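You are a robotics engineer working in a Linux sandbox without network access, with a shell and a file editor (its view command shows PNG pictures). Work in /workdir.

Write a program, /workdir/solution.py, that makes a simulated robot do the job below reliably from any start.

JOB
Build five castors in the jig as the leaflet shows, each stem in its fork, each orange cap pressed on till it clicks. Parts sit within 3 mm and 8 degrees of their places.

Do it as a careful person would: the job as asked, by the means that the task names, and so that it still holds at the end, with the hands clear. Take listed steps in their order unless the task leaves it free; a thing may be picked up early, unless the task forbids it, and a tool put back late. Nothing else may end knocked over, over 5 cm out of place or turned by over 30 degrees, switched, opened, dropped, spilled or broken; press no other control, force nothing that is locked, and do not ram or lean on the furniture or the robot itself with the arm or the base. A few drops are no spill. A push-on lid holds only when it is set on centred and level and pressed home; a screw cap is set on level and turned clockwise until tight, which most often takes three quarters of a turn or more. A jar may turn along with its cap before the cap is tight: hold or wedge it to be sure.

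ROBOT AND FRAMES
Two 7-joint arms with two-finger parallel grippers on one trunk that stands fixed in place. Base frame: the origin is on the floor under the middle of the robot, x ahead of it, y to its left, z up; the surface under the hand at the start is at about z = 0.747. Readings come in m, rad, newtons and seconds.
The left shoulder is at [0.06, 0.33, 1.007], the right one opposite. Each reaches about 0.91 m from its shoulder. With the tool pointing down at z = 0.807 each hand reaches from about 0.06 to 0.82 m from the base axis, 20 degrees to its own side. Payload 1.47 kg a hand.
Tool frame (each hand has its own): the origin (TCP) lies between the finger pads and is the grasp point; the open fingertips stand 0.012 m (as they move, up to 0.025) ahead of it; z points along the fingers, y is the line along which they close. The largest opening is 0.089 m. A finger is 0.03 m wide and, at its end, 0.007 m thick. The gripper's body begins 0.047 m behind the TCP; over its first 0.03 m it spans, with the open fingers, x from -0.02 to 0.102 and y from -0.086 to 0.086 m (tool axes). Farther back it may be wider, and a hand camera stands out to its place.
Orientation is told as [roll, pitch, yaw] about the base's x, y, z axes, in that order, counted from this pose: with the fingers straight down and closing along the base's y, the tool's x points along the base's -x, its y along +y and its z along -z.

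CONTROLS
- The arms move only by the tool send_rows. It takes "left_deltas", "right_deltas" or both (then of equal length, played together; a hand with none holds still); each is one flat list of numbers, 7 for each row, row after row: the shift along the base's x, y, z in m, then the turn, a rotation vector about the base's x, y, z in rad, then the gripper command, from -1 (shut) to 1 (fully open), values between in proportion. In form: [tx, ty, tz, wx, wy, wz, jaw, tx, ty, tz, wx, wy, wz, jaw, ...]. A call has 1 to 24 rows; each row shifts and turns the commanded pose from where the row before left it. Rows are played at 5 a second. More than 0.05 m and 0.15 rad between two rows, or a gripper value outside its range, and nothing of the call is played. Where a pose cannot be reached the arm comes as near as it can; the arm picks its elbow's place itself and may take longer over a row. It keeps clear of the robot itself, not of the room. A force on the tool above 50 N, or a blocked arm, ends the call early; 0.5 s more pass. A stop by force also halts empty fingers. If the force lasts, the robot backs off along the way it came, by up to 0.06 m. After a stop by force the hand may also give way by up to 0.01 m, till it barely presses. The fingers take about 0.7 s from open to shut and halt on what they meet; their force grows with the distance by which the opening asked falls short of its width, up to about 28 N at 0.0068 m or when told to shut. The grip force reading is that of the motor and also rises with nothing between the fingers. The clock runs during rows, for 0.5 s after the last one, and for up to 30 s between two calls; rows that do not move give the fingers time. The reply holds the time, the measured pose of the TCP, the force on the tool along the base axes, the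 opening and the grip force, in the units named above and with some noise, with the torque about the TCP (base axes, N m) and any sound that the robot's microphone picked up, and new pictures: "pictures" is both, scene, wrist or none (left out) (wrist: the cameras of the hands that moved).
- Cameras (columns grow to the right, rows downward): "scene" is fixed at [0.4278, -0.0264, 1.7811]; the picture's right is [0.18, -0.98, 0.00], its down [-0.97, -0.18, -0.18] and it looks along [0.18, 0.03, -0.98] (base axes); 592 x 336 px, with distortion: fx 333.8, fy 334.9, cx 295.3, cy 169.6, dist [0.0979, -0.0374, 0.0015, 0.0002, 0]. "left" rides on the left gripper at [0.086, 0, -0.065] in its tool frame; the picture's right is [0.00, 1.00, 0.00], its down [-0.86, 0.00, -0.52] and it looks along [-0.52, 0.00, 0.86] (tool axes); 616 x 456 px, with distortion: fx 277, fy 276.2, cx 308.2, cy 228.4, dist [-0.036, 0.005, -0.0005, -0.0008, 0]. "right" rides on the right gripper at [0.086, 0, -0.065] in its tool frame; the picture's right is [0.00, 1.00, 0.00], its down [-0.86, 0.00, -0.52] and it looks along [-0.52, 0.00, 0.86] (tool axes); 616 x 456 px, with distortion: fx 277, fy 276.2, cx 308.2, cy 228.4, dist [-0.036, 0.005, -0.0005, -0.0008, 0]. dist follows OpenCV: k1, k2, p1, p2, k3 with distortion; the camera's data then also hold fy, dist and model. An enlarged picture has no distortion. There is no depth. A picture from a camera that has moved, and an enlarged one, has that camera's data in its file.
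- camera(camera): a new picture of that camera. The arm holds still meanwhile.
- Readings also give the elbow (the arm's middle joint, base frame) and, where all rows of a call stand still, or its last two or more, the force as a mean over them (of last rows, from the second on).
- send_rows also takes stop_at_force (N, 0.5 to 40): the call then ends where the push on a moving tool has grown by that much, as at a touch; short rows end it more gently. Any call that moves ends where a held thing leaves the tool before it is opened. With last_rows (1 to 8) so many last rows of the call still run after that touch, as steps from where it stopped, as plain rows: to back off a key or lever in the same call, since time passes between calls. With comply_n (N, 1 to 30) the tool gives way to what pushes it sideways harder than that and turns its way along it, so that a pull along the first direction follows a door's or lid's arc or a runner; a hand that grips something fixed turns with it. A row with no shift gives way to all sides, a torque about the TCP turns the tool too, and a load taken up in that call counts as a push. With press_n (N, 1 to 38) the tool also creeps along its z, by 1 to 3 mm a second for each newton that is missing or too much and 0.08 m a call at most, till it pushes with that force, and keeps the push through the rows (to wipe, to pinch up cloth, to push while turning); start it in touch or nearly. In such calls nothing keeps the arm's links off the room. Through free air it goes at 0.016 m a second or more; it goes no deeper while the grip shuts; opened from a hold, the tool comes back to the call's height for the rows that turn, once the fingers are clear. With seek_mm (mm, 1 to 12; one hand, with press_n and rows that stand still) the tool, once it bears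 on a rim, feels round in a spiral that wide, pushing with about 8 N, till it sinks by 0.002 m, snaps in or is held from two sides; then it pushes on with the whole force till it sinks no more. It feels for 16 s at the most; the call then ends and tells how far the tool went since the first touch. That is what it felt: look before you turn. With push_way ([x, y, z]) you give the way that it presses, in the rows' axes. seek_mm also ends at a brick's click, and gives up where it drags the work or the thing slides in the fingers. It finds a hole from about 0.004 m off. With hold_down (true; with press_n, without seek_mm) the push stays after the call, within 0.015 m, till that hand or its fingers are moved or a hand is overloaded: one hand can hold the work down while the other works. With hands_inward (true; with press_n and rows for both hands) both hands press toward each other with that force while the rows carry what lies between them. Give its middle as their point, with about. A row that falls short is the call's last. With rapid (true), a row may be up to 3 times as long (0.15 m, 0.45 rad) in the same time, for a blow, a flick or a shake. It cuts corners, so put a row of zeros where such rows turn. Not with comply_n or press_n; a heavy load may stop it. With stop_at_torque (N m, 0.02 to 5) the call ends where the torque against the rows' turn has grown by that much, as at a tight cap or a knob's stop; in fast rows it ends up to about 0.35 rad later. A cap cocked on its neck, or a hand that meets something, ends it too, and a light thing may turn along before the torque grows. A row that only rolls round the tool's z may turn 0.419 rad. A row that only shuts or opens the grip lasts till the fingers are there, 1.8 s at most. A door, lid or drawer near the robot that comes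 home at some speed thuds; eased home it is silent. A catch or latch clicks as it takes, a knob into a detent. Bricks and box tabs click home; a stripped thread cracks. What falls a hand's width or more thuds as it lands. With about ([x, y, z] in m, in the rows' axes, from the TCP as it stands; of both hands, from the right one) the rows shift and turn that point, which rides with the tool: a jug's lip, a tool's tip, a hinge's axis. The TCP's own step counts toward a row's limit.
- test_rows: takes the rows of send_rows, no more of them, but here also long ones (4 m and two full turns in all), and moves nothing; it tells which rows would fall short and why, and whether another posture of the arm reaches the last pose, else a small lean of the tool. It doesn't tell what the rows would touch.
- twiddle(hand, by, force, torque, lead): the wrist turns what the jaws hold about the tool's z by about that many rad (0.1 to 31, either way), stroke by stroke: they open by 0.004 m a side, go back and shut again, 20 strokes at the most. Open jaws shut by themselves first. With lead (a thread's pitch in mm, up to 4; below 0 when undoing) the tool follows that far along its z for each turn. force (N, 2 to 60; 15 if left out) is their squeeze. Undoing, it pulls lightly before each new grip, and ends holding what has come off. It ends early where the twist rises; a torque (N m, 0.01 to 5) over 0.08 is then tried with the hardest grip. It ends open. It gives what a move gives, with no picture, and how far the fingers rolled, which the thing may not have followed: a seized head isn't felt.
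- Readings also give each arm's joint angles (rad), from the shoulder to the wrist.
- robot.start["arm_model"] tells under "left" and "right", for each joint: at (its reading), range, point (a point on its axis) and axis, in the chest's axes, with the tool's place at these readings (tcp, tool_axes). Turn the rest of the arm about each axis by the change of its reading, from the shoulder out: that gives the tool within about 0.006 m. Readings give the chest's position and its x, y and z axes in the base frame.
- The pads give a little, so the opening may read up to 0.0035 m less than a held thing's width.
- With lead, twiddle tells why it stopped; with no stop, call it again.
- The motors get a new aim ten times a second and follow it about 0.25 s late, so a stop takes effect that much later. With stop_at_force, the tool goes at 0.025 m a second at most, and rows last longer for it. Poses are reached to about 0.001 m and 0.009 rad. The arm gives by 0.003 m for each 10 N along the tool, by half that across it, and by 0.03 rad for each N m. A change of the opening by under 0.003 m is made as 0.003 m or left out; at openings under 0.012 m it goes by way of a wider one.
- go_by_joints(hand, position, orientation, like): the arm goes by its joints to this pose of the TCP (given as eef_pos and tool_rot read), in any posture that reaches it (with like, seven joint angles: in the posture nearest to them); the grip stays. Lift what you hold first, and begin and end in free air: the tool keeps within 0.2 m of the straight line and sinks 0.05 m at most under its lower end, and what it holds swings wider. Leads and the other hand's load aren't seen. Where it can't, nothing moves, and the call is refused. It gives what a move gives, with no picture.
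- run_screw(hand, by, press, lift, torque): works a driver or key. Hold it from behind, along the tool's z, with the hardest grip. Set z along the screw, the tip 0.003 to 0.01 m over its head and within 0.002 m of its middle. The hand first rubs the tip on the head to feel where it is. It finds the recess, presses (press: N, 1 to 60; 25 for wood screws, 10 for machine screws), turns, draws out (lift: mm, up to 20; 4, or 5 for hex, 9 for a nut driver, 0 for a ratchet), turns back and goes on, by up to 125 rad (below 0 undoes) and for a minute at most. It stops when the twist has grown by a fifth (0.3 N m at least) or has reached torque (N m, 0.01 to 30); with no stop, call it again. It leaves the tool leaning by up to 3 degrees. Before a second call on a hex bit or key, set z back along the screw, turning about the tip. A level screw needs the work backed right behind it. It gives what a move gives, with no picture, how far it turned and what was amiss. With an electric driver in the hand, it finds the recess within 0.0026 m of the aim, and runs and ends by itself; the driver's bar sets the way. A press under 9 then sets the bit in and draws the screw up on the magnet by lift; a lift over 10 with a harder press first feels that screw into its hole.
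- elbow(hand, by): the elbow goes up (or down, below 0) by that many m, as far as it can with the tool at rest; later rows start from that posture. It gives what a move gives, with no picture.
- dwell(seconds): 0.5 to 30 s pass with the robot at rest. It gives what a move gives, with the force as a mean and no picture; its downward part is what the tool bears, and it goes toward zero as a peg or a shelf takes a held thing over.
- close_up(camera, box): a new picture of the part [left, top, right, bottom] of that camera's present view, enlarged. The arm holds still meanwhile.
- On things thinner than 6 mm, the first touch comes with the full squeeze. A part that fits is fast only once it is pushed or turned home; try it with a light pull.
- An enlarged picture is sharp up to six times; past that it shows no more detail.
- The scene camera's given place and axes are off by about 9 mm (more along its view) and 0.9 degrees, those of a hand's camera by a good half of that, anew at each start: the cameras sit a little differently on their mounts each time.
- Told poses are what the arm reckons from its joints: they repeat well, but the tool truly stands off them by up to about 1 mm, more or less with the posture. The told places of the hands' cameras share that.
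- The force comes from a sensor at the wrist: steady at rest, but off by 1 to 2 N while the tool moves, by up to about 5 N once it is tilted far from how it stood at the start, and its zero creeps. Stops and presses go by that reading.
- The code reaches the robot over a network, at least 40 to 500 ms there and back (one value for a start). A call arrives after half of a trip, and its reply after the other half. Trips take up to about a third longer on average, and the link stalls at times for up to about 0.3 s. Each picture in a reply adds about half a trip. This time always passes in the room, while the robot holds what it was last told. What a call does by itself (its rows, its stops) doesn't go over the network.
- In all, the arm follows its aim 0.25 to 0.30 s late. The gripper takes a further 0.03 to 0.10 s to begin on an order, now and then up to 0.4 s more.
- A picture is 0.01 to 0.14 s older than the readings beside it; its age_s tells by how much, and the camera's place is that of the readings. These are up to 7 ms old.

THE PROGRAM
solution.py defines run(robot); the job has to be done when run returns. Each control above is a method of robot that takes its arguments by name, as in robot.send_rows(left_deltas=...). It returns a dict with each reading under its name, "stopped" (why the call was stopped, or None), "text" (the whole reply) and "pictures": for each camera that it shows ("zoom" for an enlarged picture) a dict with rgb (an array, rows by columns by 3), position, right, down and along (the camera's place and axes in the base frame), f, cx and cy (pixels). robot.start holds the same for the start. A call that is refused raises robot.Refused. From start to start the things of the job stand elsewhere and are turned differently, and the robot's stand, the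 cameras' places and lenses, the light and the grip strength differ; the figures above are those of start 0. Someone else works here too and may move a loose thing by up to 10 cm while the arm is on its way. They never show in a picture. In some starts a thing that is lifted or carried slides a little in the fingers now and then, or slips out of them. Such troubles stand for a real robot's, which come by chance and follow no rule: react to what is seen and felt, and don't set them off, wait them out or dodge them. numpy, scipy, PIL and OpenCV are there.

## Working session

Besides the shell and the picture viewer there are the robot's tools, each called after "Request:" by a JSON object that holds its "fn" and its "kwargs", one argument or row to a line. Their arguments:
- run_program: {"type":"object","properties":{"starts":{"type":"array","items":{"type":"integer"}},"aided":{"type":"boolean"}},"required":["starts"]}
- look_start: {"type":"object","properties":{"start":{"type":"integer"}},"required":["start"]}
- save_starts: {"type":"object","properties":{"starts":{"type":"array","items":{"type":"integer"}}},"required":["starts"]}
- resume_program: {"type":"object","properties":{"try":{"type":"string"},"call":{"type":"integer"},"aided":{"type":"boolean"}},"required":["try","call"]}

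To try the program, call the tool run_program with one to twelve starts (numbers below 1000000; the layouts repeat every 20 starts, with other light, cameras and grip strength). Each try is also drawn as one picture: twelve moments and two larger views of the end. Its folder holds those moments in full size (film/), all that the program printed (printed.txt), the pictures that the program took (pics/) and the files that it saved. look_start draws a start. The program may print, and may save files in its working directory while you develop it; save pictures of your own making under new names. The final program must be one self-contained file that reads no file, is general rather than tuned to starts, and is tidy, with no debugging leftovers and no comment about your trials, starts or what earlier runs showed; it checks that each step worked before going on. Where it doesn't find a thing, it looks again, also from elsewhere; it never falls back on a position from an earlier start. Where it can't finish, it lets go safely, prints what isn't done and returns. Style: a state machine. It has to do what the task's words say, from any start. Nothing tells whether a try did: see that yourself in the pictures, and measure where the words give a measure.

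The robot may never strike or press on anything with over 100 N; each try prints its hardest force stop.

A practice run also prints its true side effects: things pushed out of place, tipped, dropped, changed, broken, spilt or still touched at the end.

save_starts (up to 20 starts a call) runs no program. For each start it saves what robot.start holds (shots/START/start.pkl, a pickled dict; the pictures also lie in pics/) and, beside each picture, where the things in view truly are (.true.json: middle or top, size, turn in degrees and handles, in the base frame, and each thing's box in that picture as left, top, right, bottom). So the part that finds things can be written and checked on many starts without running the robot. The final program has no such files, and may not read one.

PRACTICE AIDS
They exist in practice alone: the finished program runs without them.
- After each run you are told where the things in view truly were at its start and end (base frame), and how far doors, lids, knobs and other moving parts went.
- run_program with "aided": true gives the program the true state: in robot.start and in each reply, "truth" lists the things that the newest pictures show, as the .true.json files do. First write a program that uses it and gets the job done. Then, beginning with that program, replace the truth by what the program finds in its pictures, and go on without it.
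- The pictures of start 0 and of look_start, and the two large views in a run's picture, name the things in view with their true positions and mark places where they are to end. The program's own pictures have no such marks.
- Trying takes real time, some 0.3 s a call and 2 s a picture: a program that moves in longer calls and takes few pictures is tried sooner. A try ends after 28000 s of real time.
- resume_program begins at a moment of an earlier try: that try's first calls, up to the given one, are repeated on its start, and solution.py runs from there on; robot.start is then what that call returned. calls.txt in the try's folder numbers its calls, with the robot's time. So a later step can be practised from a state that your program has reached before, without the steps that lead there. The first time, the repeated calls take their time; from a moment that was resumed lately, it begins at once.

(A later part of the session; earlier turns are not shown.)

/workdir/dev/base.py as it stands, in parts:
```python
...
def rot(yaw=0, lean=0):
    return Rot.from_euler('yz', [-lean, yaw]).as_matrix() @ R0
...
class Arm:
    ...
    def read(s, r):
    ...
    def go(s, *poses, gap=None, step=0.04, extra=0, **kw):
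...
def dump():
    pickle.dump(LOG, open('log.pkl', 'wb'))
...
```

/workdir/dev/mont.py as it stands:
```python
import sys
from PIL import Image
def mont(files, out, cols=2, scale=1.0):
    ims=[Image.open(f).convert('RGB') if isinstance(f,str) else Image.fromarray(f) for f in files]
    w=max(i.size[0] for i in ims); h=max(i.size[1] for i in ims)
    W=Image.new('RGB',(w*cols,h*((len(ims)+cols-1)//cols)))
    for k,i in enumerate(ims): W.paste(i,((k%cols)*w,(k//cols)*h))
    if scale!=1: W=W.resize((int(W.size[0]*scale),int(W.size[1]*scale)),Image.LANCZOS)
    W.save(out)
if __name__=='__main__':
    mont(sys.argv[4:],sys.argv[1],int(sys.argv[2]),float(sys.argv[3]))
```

View /workdir/pics/a.png

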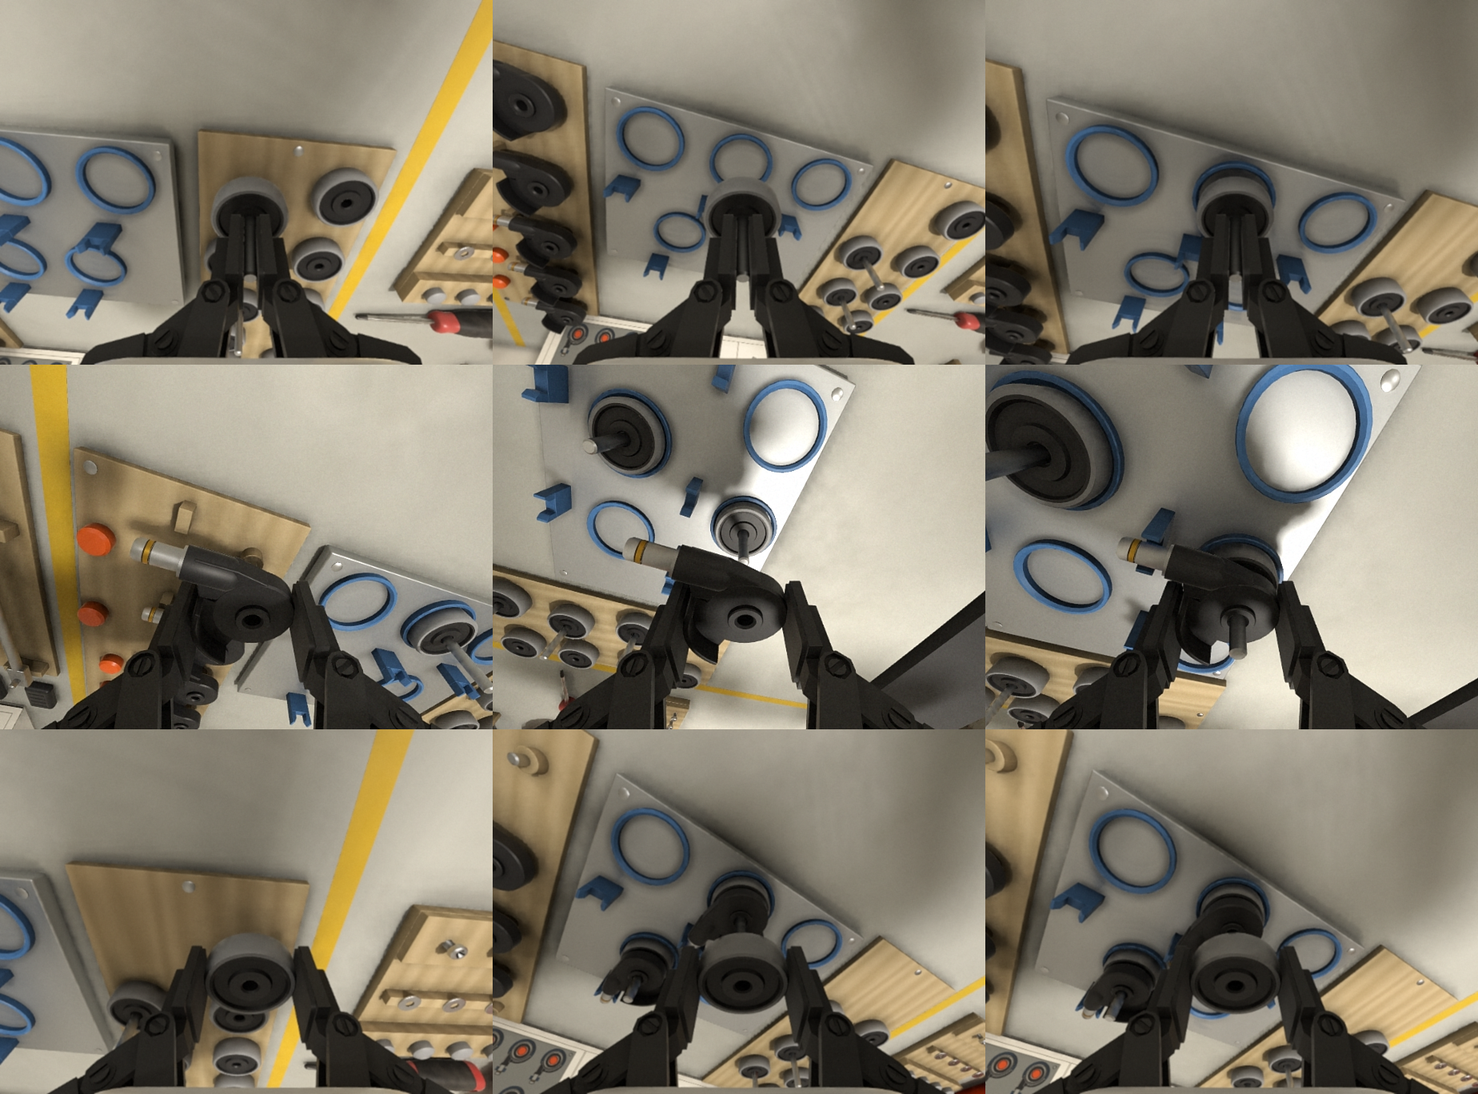

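View /workdir/pics/b.png

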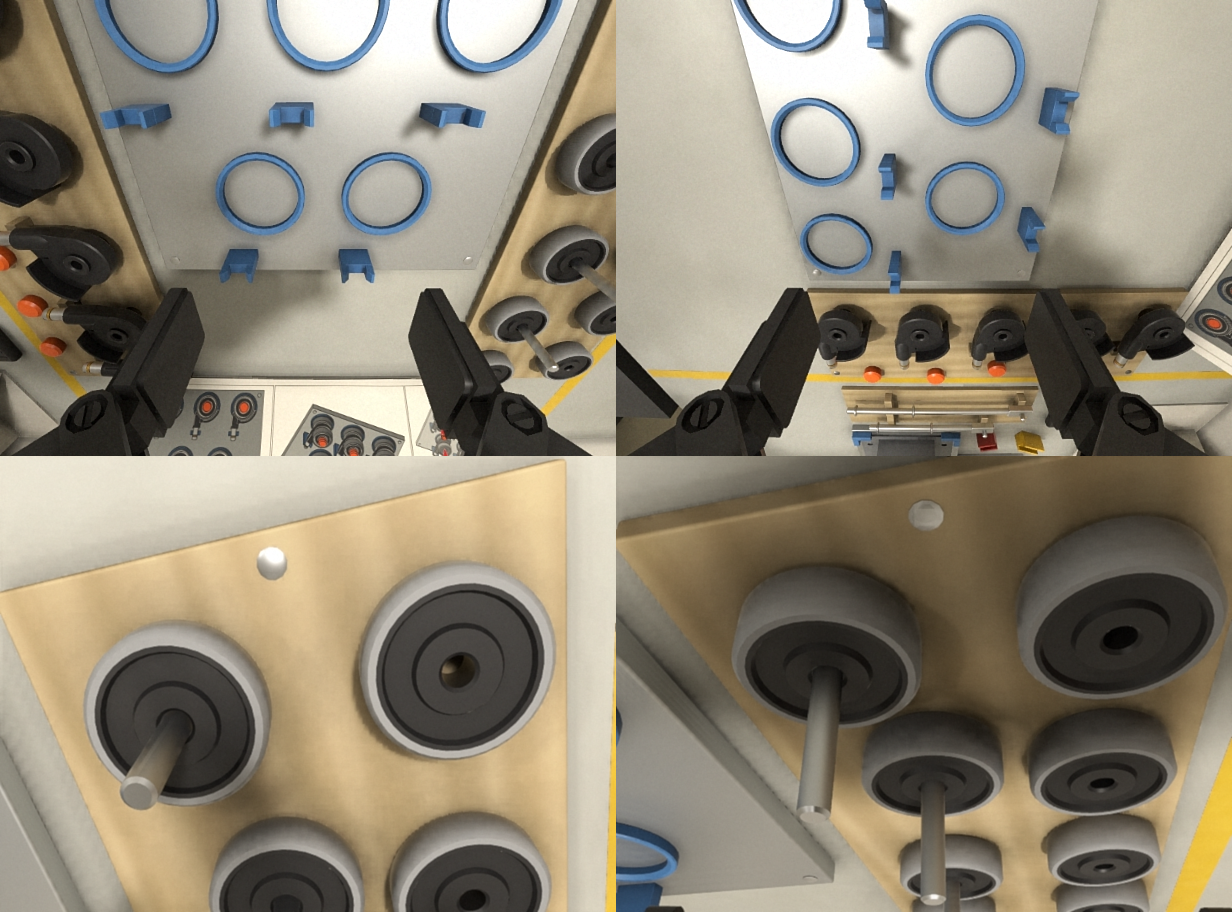

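```bash
cd /workdir; cat > dev/p1_geometry.py <<'EOF'
"""Builds five twin-wheel castors in the jig, in the order of the leaflet:
axle wheels into the rings, bodies on the axles, plain wheels, then the caps."""
import math
from dataclasses import dataclass, field

import cv2
import numpy as np
from scipy import ndimage
from scipy.optimize import least_squares
from scipy.spatial.transform import Rotation

# ---------------------------------------------------------------------------
# Geometry
# ---------------------------------------------------------------------------

MM = 0.001
UP = np.array([0.0, 0.0, 1.0])
TOOL_DOWN = np.diag([-1.0, 1.0, -1.0])


def turn(vector):
    return Rotation.from_rotvec(vector).as_matrix()


def wrap(angle, period=2 * math.pi):
    return (angle + period / 2) % period - period / 2


def heading(angle):
    return np.array([math.cos(angle), math.sin(angle), 0.0])


def tool_axes(yaw, lean):
    """The tool turned about the vertical, its fingers leaning away from the camera."""
    return turn(UP * yaw) @ turn([0, -lean, 0]) @ TOOL_DOWN


@dataclass
class Pose:
    p: np.ndarray
    R: np.ndarray

    @staticmethod
    def level(p, yaw=0.0):
        return Pose(np.array(p, float), turn(UP * yaw))

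    def __call__(self, points):
        return np.asarray(points) @ self.R.T + self.p

    def __matmul__(self, other):
        return Pose(self(other.p), self.R @ other.R)

    def inverse(self):
        return Pose(-self.R.T @ self.p, self.R.T)

    def moved(self, twist):
        """Shifted by twist[:3] and turned about its own origin by twist[3:]."""
        return Pose(self.p + twist[:3], turn(twist[3:]) @ self.R)

    @property
    def yaw(self):
        return math.atan2(self.R[1, 0] - self.R[0, 1], self.R[0, 0] + self.R[1, 1])

    @property
    def tilt(self):
        return math.acos(np.clip(self.R[2, 2], -1, 1))


# ---------------------------------------------------------------------------
# Shapes of the parts (mm; origin in the middle of the part, z along the axle)
# ---------------------------------------------------------------------------

GREY, BLUE, ORANGE = range(3)


@dataclass
class Outline:
    """A convex solid, or a loop on a face; sign tells whether its inside is higher
    (1) or lower (-1) in the picture's channel than its outside, or either (0)."""
    points: np.ndarray
    channel: int = GREY
    sign: int = -1
    face: np.ndarray = None


def loop(radius, z, count=40, start=0.0, end=360.0):
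    a = np.radians(np.linspace(start, end, count, endpoint=end - start < 360))
    return np.stack([radius * np.cos(a), radius * np.sin(a), np.full(count, z)], 1) * MM


def lathe(*profile):
    return np.vstack([loop(radius, z) for radius, z in profile])


def along_stem(*profile):
    return lathe(*profile)[:, [2, 0, 1]] + STEM_OFFSET


def prism(corners, half):
    return np.array([(x, y, z) for x, y in corners for z in (-half, half)]) * MM


def hood_piece(start, end):
    return np.vstack([loop(r, z, 4, start, end) for r in (27.5, 30) for z in (-17, 17)])


STEM_OFFSET = np.array([0, -18, 0]) * MM

TYRE = Outline(lathe((22.5, -8), (24.3, -6), (25, -2.5), (25, 2.5), (24.3, 6), (22.5, 8)), sign=0)
WHEEL_FACES = [Outline(loop(21, 8), face=UP), Outline(loop(21, -8), face=-UP)]
AXLE = Outline(lathe((4, 8), (4, 48), (3, 49)), sign=0)
PLAIN_WHEEL_SHAPE = [TYRE, *WHEEL_FACES]
AXLE_WHEEL_SHAPE = [TYRE, AXLE, *WHEEL_FACES]
BODY_SHAPE = [
    Outline(lathe((21, -6), (22, -5), (22, 5), (21, 6))),
    Outline(prism([(0, -21.5), (17, -25), (33, -25), (32, -11), (29, -4), (0, 0)], 5.5)),
    Outline(along_stem((4, 16), (8, 20), (8, 42))),
    Outline(along_stem((5.5, 42), (5.5, 62), (4, 64.5)), sign=0),
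    *(Outline(hood_piece(a, a + 21)) for a in (-8, 13, 34, 55)),
    Outline(prism([(0, 0), (28, -4), (25, 14), (14, 25), (7, 27)], 5.5)),
]
CAP_SHAPE = [Outline(lathe((11, -5.5), (11, 3.5), (9.3, 5.5)), ORANGE, 1)]
RING_SHAPE = [Outline(lathe((30, 0), (30, 4.3)), BLUE, 1)]
EOF
cat > dev/p2_vision.py <<'EOF'


# ---------------------------------------------------------------------------
# Seeing
# ---------------------------------------------------------------------------

def fingertip(gap):
    """How far the fingertips stand ahead of the TCP; they swing on 55 mm links."""
    return math.sqrt(0.055 ** 2 - (gap / 2 - 0.0089) ** 2) - 0.030


class View:
    """One picture of a hand camera, with the pose of the tool that carried it."""

    def __init__(self, picture, tool, gap, mount):
        self.tool, self.gap = tool, gap
        axes = np.array([picture['right'], picture['down'], picture['along']], float).T
        self.told = Pose(np.array(picture['position'], float), Rotation.from_matrix(axes).as_matrix())
        self.focal = np.array([picture['f'], picture.get('fy', picture['f'])])
        self.centre = np.array([picture['cx'], picture['cy']])
        self.dist = np.array(picture.get('dist', np.zeros(5)), float)
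        self.remount(mount)
        rgb = cv2.GaussianBlur(np.asarray(picture['rgb'], np.float32), (0, 0), 0.6) + 6
        r, g, b = cv2.split(rgb)
        self.channels = np.stack([(r + g + b) / 3, (b - r) / (b + r), (r - g) / (r + g)])

    def remount(self, mount):
        self.camera = self.told @ Pose(mount[:3], turn(mount[3:]))

    def project(self, points):
        q = (points - self.camera.p) @ self.camera.R
        x, y = np.moveaxis(q[..., :2] / np.maximum(q[..., 2:], 0.005), -1, 0)
        k1, k2, p1, p2, k3 = self.dist
        rr = np.minimum(x * x + y * y, 4)
        gain = 1 + rr * (k1 + rr * (k2 + rr * k3))
        u = x * gain + 2 * p1 * x * y + p2 * (rr + 2 * x * x)
        v = y * gain + 2 * p2 * x * y + p1 * (rr + 2 * y * y)
        return np.stack([u, v], -1) * self.focal + self.centre

    def values(self, channel, pixels):
        index = np.broadcast_to(channel, pixels.shape[:-1])
        return ndimage.map_coordinates(self.channels, [index, pixels[..., 1], pixels[..., 0]],
                                       order=1, mode='nearest')

    def shows(self, points, margin=6):
        """Which points lie in the picture and are not behind the gripper."""
        pixels = self.project(points)
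        size = np.array(self.channels.shape[:0:-1])
        clear = ((pixels > margin) & (pixels < size - margin)).all(-1)
        to_tool = self.tool.inverse()
        eye = to_tool(self.camera.p)
        way = to_tool(points) - eye + 1e-9
        tip, pad = fingertip(self.gap), self.gap / 2
        boxes = [((-0.03, -0.09, -0.09), (0.024, 0.09, -0.045))]
        for side in (-1, 1):
            for inner, outer, back, front in ((0, 0.009, 0.045, 0), (0, 0.016, 0.045, 0.014),
                                              (0.002, 0.045, 0.09, 0.036)):
                boxes.append(((-0.0155, side * (pad + inner), tip - back),
                              (0.0155, side * (pad + outer), tip - front)))
        for a, b in boxes:
            ta, tb = (np.array(a) - eye) / way, (np.array(b) - eye) / way
            enter, leave = np.minimum(ta, tb).max(-1), np.maximum(ta, tb).min(-1)
            clear &= (enter > leave) | (enter > 1.15) | (leave < 0)
        return clear

    def plan(self, channel, low, high, z, step):
        """The picture laid out on the level plane at z, and where it shows that plane."""
        x, y = np.meshgrid(np.arange(low[0], high[0], step), np.arange(low[1], high[1], step), indexing='ij')
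        points = np.stack([x, y, np.full_like(x, z)], -1)
        return self.values(channel, self.project(points)), self.shows(points)


def hull_of(pixels):
    return cv2.convexHull(pixels.astype(np.float32), returnPoints=False)[:, 0]


def sides_of(polygon):
    """Length and outward normal of each side of a convex polygon."""
    side = np.roll(polygon, -1, 0) - polygon
    length = np.linalg.norm(side, axis=1) + 1e-9
    normal = np.stack([side[:, 1], -side[:, 0]], 1) / length[:, None]
    return length, normal * np.sign(np.sum((polygon - polygon.mean(0)) * normal))


def inside(polygon, pixels, margin):
    normal = sides_of(polygon)[1]
    return (pixels @ normal.T - (polygon * normal).sum(1) < margin).all(-1)


def silhouettes(view, things):
    """The polygons that things, given as (shape, pose), cover in the picture."""
    pixels = [view.project(pose(o.points)) for shape, pose in things for o in shape if o.face is None]
    return [p[hull_of(p)] for p in pixels]


class Edges:
    """Points along the edges that a shape should show in a view."""

    def __init__(self, view, shape, pose, screens=(), spacing=3.0):
        self.view = view
        eye = pose.inverse()(view.camera.p)
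        drawn = [o for o in shape if o.face is None or o.face @ (eye - o.points[0]) > 0.02]
        pixels = [view.project(pose(o.points)) for o in drawn]
        hulls = [hull_of(p) for p in pixels]
        solids = {k: pixels[k][hulls[k]] for k, o in enumerate(drawn) if o.face is None}
        covered = silhouettes(view, screens)
        columns = []
        for k, outline in enumerate(drawn):
            corners = outline.points[hulls[k]]
            length, normal = sides_of(pixels[k][hulls[k]])
            run = np.r_[0, np.cumsum(length)]
            at = np.linspace(0, run[-1], int(np.clip(run[-1] / spacing, 12, 150)), endpoint=False)
            side = np.searchsorted(run, at, 'right') - 1
            share = ((at - run[side]) / length[side])[:, None]
            points = corners[side] * (1 - share) + np.roll(corners, -1, 0)[side] * share
            spots = view.project(pose(points))
            keep = view.shows(pose(points))
            for j, polygon in solids.items():
                if j != k and (drawn[j] is AXLE or (outline.face is None and outline is not AXLE)):
                    keep &= ~inside(polygon, spots, 1.0)
            for polygon in covered:
                keep &= ~inside(polygon, spots, 3.0)
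            count = keep.sum()
            columns.append((points[keep], normal[side][keep], np.full(count, outline.channel),
                            np.full(count, outline.sign), np.full(count, k)))
        self.points, self.normals, self.channel, self.sign, self.outline = map(np.concatenate, zip(*columns))

    def contrast(self, pixels, reach):
        """The step across each edge, in the sense expected, 1 being a clear edge."""
        extra = (slice(None),) + (None,) * (pixels.ndim - 2)
        offset, channel, sign = self.normals[extra] * reach, self.channel[extra], self.sign[extra]
        inner, outer = self.view.values(channel, pixels - offset), self.view.values(channel, pixels + offset)
        step = np.where(sign == 0, np.abs(inner - outer), sign * (inner - outer))
        return step, step / np.where(channel == GREY, 0.12 * (inner + outer), 0.10)

    def match(self, poses, reach=2.5):
        """How well the picture agrees with the shape at each of these poses (0 to 1)."""
        R, p = np.array([q.R for q in poses]), np.array([q.p for q in poses])
        pixels = self.view.project(np.einsum('kij,nj->nki', R, self.points) + p)
        weight = np.where(self.sign == 0, 0.4, 1.0)
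        return weight @ np.clip(self.contrast(pixels, reach)[1], -0.5, 1) / max(weight.sum(), 8)

    def snap(self, pose, width):
        """Finds the true edge within width pixels of each point."""
        steps = np.arange(-width - 0.5, width + 0.6, 0.5)
        pixels = self.view.project(pose(self.points))
        step, strength = self.contrast(pixels[:, None] + steps[:, None] * self.normals[:, None], 1.0)
        peak = (step[:, 1:-1] >= step[:, :-2]) & (step[:, 1:-1] >= step[:, 2:])
        merit = peak * np.minimum(strength[:, 1:-1], 2.5) * np.exp(-0.5 * (steps[1:-1] / width) ** 2)
        best, row = np.argmax(merit, 1) + 1, np.arange(len(pixels))
        before, top, after = (step[row, best + k] for k in (-1, 0, 1))
        self.offset = steps[best] + 0.25 * (before - after) / np.minimum(before - 2 * top + after, -1e-9)
        self.offset = np.clip(self.offset, -width - 1, width + 1)
        self.target = pixels + self.offset[:, None] * self.normals
        self.found = merit[row, best - 1] > 0.25
        self.weight = self.found * np.minimum(strength[row, best], 1) * np.where(self.sign == 0, 0.6, 1)
        return self

    def misfit(self, pose):
        return self.weight * ((self.view.project(pose(self.points)) - self.target) * self.normals).sum(1)


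@dataclass
class Fit:
    pose: Pose
    support: float
    count: int


def fit(views, shape, pose, freedom, screens=(), widths=(5, 3, 2, 2)):
    """Moves the shape along the twists in freedom, each as long as the pose may
    well be off, till its edges lie on those of the pictures."""
    start, freedom = pose, np.array(freedom, float)
    amount = np.zeros(len(freedom))
    for width in widths:
        edges = [Edges(view, shape, pose, screens).snap(pose, width) for view in views]

        def misfit(x):
            trial = start.moved(x @ freedom)
            return np.concatenate([e.misfit(trial) for e in edges] + [0.3 * x])

        amount = least_squares(misfit, amount, loss='cauchy', f_scale=width / 5, max_nfev=12).x
        pose = start.moved(amount @ freedom)
    edges = [Edges(view, shape, pose, screens).snap(pose, 2) for view in views]
    good = np.concatenate([e.found & (np.abs(e.offset) < 1.2) for e in edges])
    weight = np.concatenate([np.where(e.sign == 0, 0.4, 1.0) for e in edges])
    return Fit(pose, float(weight @ good / max(weight.sum(), 15)), len(good))


def scan(view, shape, pose, freedom, counts, screens=()):
    """The best of a grid of poses that spans each twist of freedom both ways."""
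    axes = np.meshgrid(*(np.linspace(-1, 1, n) if n > 1 else [0.0] for n in counts), indexing='ij')
    twists = np.stack([a.ravel() for a in axes], 1) @ np.array(freedom, float)
    poses = [Pose(pose.p + t[:3], R @ pose.R) for t, R in zip(twists, turn(twists[:, 3:]))]
    match = Edges(view, shape, pose, screens, spacing=5).match(poses)
    return poses[int(np.argmax(match))], float(match.max())


def shift(way, length):
    return np.r_[np.asarray(way) * length, 0, 0, 0]


def spin(axis, angle):
    return np.r_[0, 0, 0, np.asarray(axis) * angle]


def on_plane(length):
    return [shift([1, 0, 0], length), shift([0, 1, 0], length)]
EOF
cat > dev/util.py <<'EOF'
import sys, pickle, glob
sys.path.insert(0,'/workdir/dev')
from mont import mont
exec(open('/workdir/dev/p1_geometry.py').read()); exec(open('/workdir/dev/p2_vision.py').read())
np.set_printoptions(precision=4, suppress=True, linewidth=200)
def load(run):
    out = []
    for h, r in pickle.load(open(f'/workdir/runs/{run}/log.pkl', 'rb')):
        for c, p in (r.get('pictures') or {}).items():
            if r['t'] > 0: out.append((h, c, p, r))
    return out
def mkview(d, mount):
    h,c,p,r=d
    v=View(p, Pose(np.array(r[h+'_eef_pos']), Rotation.from_euler('xyz', r[h+'_tool_rot']).as_matrix()@TOOL_DOWN), r[h+'_finger_gap'], mount); v.rgb=np.asarray(p['rgb']); v.r=r
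    return v
def overlay(v, items, half=90, k=2, at=None, screens=()):
    c=v.project(items[0][1].p if at is None else at)
    M=np.array([[k,0,k*(half-c[0])],[0,k,k*(half-c[1])]],float)
    im=cv2.warpAffine((255*(v.rgb/255.)**0.7).astype(np.uint8),M,(2*half*k,2*half*k),flags=cv2.INTER_CUBIC)
    for shape,pose in items:
        e=Edges(v,shape,pose,screens).snap(pose,2)
        for u,g in zip(v.project(pose(e.points)),e.found&(abs(e.offset)<1.2)):
            q=M@np.r_[u,1]; cv2.circle(im,(int(round(q[0])),int(round(q[1]))),1,(0,255,0) if g else (255,0,0),-1)
    return im
EOF
cat > dev/m5.py <<'EOF'
from util import *
import time
D=load('005_start0'); xr=np.load('dev/xr.npy')[:6]
# left mount from the known rings
RINGS = np.array([[.505, -.105], [.505, -.02], [.505, .065], [.61, -.0625], [.61, .0225]])
D4=load('004_start0')
V=[mkview(d,np.zeros(6)) for d in [D4[17],D4[18],D4[21],D4[24],D[5],D[7],D[4],D[10]]]
x=np.zeros(6)
for w in (10,8,5,3,2,2):
    E=[(Edges(v,RING_SHAPE,P).snap(P,w),P) for v in V for P in [Pose.level([*r,0.7523]) for r in RINGS]]
    def f(x):
        for v in V: v.remount(x)
        return np.concatenate([e.misfit(P) for e,P in E])
    x=least_squares(f,x,loss='cauchy',f_scale=w/5,x_scale=1e-3).x; r=f(x)
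print(x[:3]*1e3,np.degrees(x[3:]),np.median(abs(r[r!=0]))); np.save('dev/xl.npy',x); M={'left':x,'right':xr}
S={'axle wheel':(AXLE_WHEEL_SHAPE,-0.0205),'plain wheel':(PLAIN_WHEEL_SHAPE,0),'castor body':(BODY_SHAPE,0),'axle cap':(CAP_SHAPE,0)}
ims=[]
for k,name,xy in ((1,'axle wheel',(.5,.17)),(5,'axle wheel',(.505,-.02)),(45,'plain wheel',(.5,.245)),(49,'plain wheel',(.505,-.02)),(22,'castor body',(.5,-.2)),(27,'castor body',(.52,-.02)),(38,'castor body',(.63,-.06)),(67,'axle cap',(.5,-.3)),(71,'axle cap',(.5,0))):
    v=mkview(D[k],M[D[k][0]]); t=min((t for t in v.r['truth'] if t['name']==name),key=lambda t:np.linalg.norm(np.array(t['centre'][:2])-xy))
    sh,dz=S[name]; P=Pose.level(np.array(t['centre'])+[0,0,dz],np.radians(t['yaw']+90))
    if name=='castor body': P.p=P([-0.0207,-0.0013,0])
    t0=time.time(); F=fit([v],sh,P,on_plane(0.003)+[spin(UP,0.1)]); t1=time.time()-t0
    G=fit([v],sh,P,on_plane(0.003)+[spin(UP,0.1),shift(UP,0.003),spin(v.tool.R[:,1],0.1)])
    print(name,(F.pose.p-P.p)*1e3,np.degrees(F.pose.yaw-P.yaw).round(1),round(F.support,2),F.count,'|',(G.pose.p-P.p)*1e3,np.degrees(G.pose.tilt).round(1),t['tilt'],round(G.support,2),round(t1,2))
    ims.append(overlay(v,[(sh,F.pose)],half=110,at=F.pose([0.015,0,0]) if name=='castor body' else None))
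mont(ims,'pics/a.png',3)
EOF
python3 dev/m5.py
```

```text
[ 0.1489 -2.2322 -8.5003] [ 0.5229 -0.6547  0.0445] 0.6395319040717655
axle wheel [-1.2133  0.1093  0.    ] 4.3 0.83 169 | [-0.8299  0.1487 -0.645 ] 0.1 0 0.84 0.03
axle wheel [-1.5882  0.3127  0.    ] 0.9 0.82 158 | [-1.5247  0.3381  0.0144] 0.2 0 0.81 0.03
plain wheel [-1.0415  1.3723  0.    ] 7.5 0.81 161 | [-1.4368  1.3422  0.4726] 0.4 0 0.81 0.03
plain wheel [-1.4266 -0.6173  0.    ] -1.0 0.79 170 | [-3.0402 -1.5548  2.3986] 0.4 0 0.78 0.03
castor body [ 0.3009 -0.431   0.    ] -0.1 0.84 106 | [ 1.6244  0.1045 -2.4427] 2.8 0 0.91 0.06
castor body [-0.7158  0.9404  0.    ] 0.1 0.8 156 | [-0.2669  0.8625  0.0782] 1.8 1 0.86 0.07
castor body [-0.541   0.0114  0.    ] -0.4 0.7 151 | [0.0473 0.1566 0.5223] 3.1 2 0.83 0.06
axle cap [0.8339 0.0832 0.    ] -51.5 0.85 41 | [ 1.777   0.0297 -1.3353] 8.5 0 0.9 0.02
axle cap [ 0.1156 -0.5489  0.    ] 20.5 0.77 39 | [ 1.8029 -0.7104 -1.6472] 1.3 1 0.71 0.03
```

View /workdir/pics/a.png

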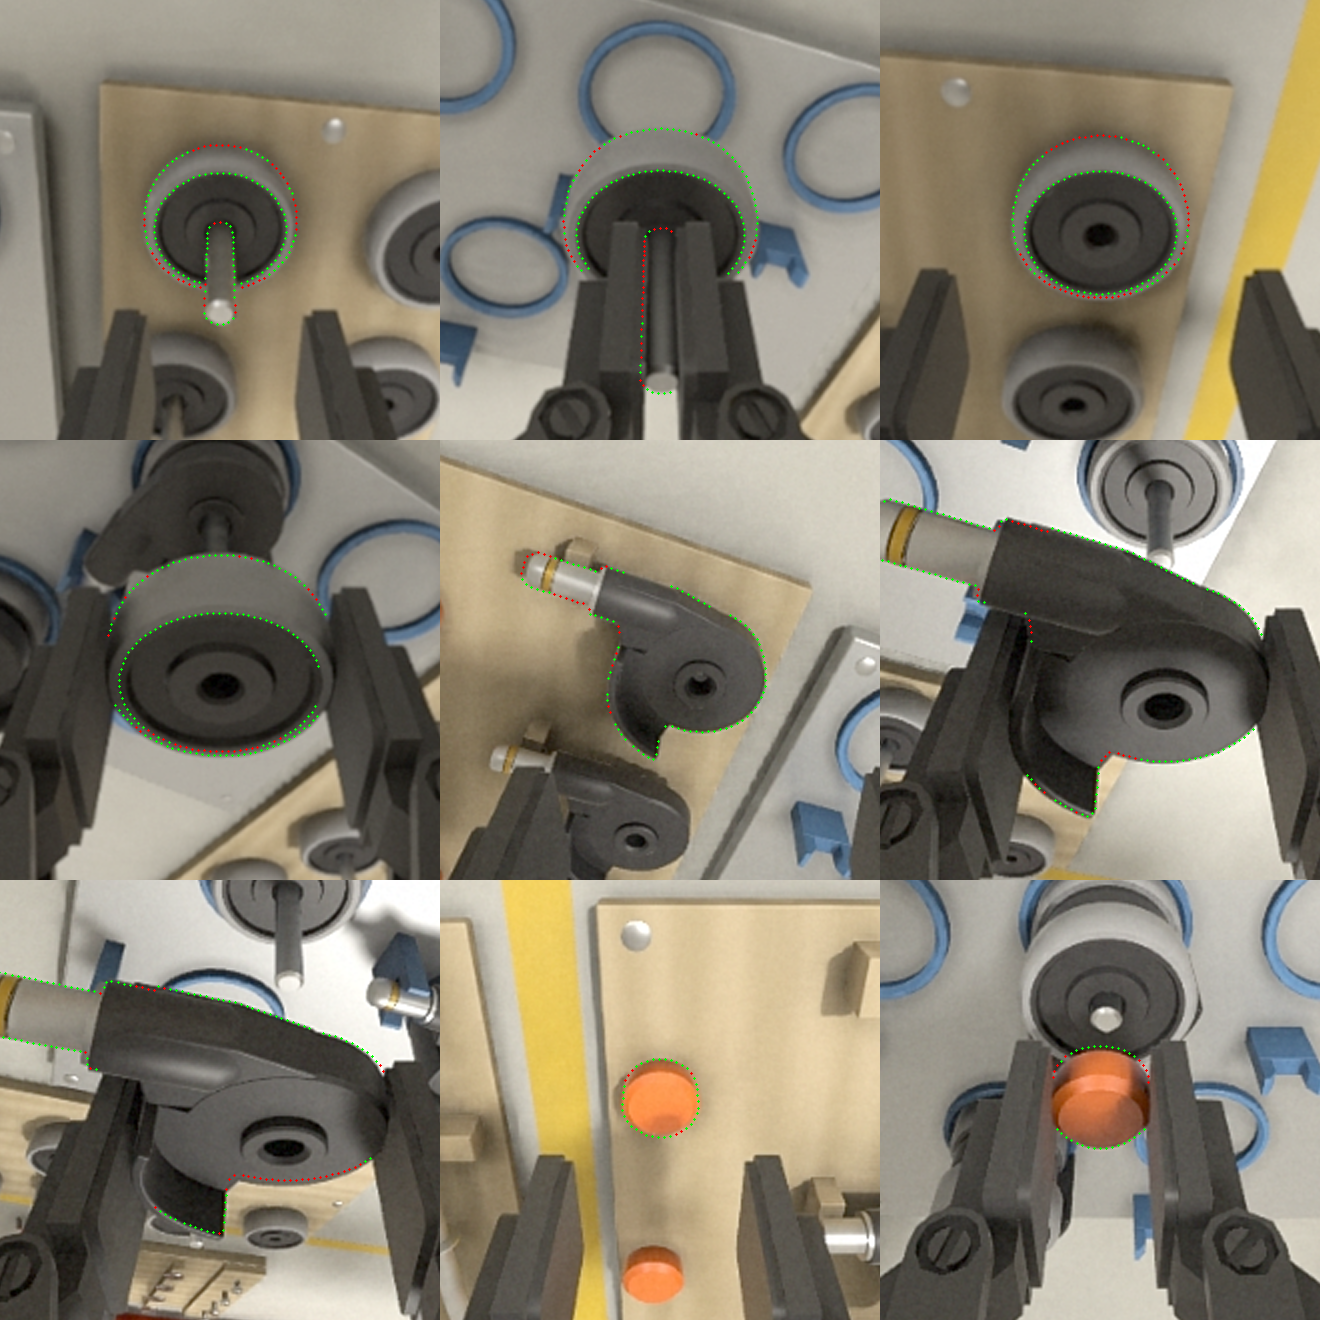

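```bash
cd /workdir; cat > dev/e3.py <<'EOF'
def vp(pt, yaw, lean, D, b=0.16):
    be = 0.543 + lean - b; h = np.array([math.cos(yaw), math.sin(yaw), 0])
    cam = np.array(pt) + D * (-math.sin(be) * h + [0, 0, math.cos(be)])
    return np.r_[cam - rot(yaw, lean) @ [0.086, 0, -0.064], yaw, lean]
def run(robot):
    L, R = Arm(robot, 'left'), Arm(robot, 'right')
    PL, PR = [0.5, 0.42, 0.97, 0.6, 0], [0.5, -0.42, 0.97, -0.6, 0]
    J = [0.55, -0.02, 0.755]
    try:
        R.go(PR)
        for y, l, D in ((0.1, 0, .26), (0.1, .4, .21), (0.3, 0, .17), (1.5, 0.35, .22), (1.5, -0.3, .22), (2.9, 0, .2)):
            L.go(vp(J, y, l, D), pictures='wrist', extra=2)
        L.go(vp([0.54, 0.2, 0.76], 0.2, 0, 0.17), pictures='wrist', extra=2)
        L.go(vp([0.72, 0.2, 0.76], 0.1, 0.25, 0.19), pictures='wrist', extra=2)
        L.go(PL)
        for y, l, D in ((0.0, 0, .26), (0.0, .4, .21), (-0.3, 0, .17), (-1.5, 0.35, .22), (-1.5, -0.3, .22), (-2.9, 0, .2), (-4.36, 0, .19)):
            R.go(vp(J, y, l, D), pictures='wrist', extra=2)
        R.go(vp([0.54, -0.22, 0.76], 0.3, 0, 0.17), pictures='wrist', extra=2)
        R.go(vp([0.72, -0.22, 0.76], 0.3, 0.25, 0.19), pictures='wrist', extra=2)
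    finally:
        dump()
EOF
cat dev/base.py dev/e3.py > solution.py; echo 'print("\n"*3000)' >/dev/null; sed -i 's/^        print(h\[0\], tag.*$/        if r["stopped"] or ex: print(h, tag, ex)/' solution.py
```

```text
(no output)
```

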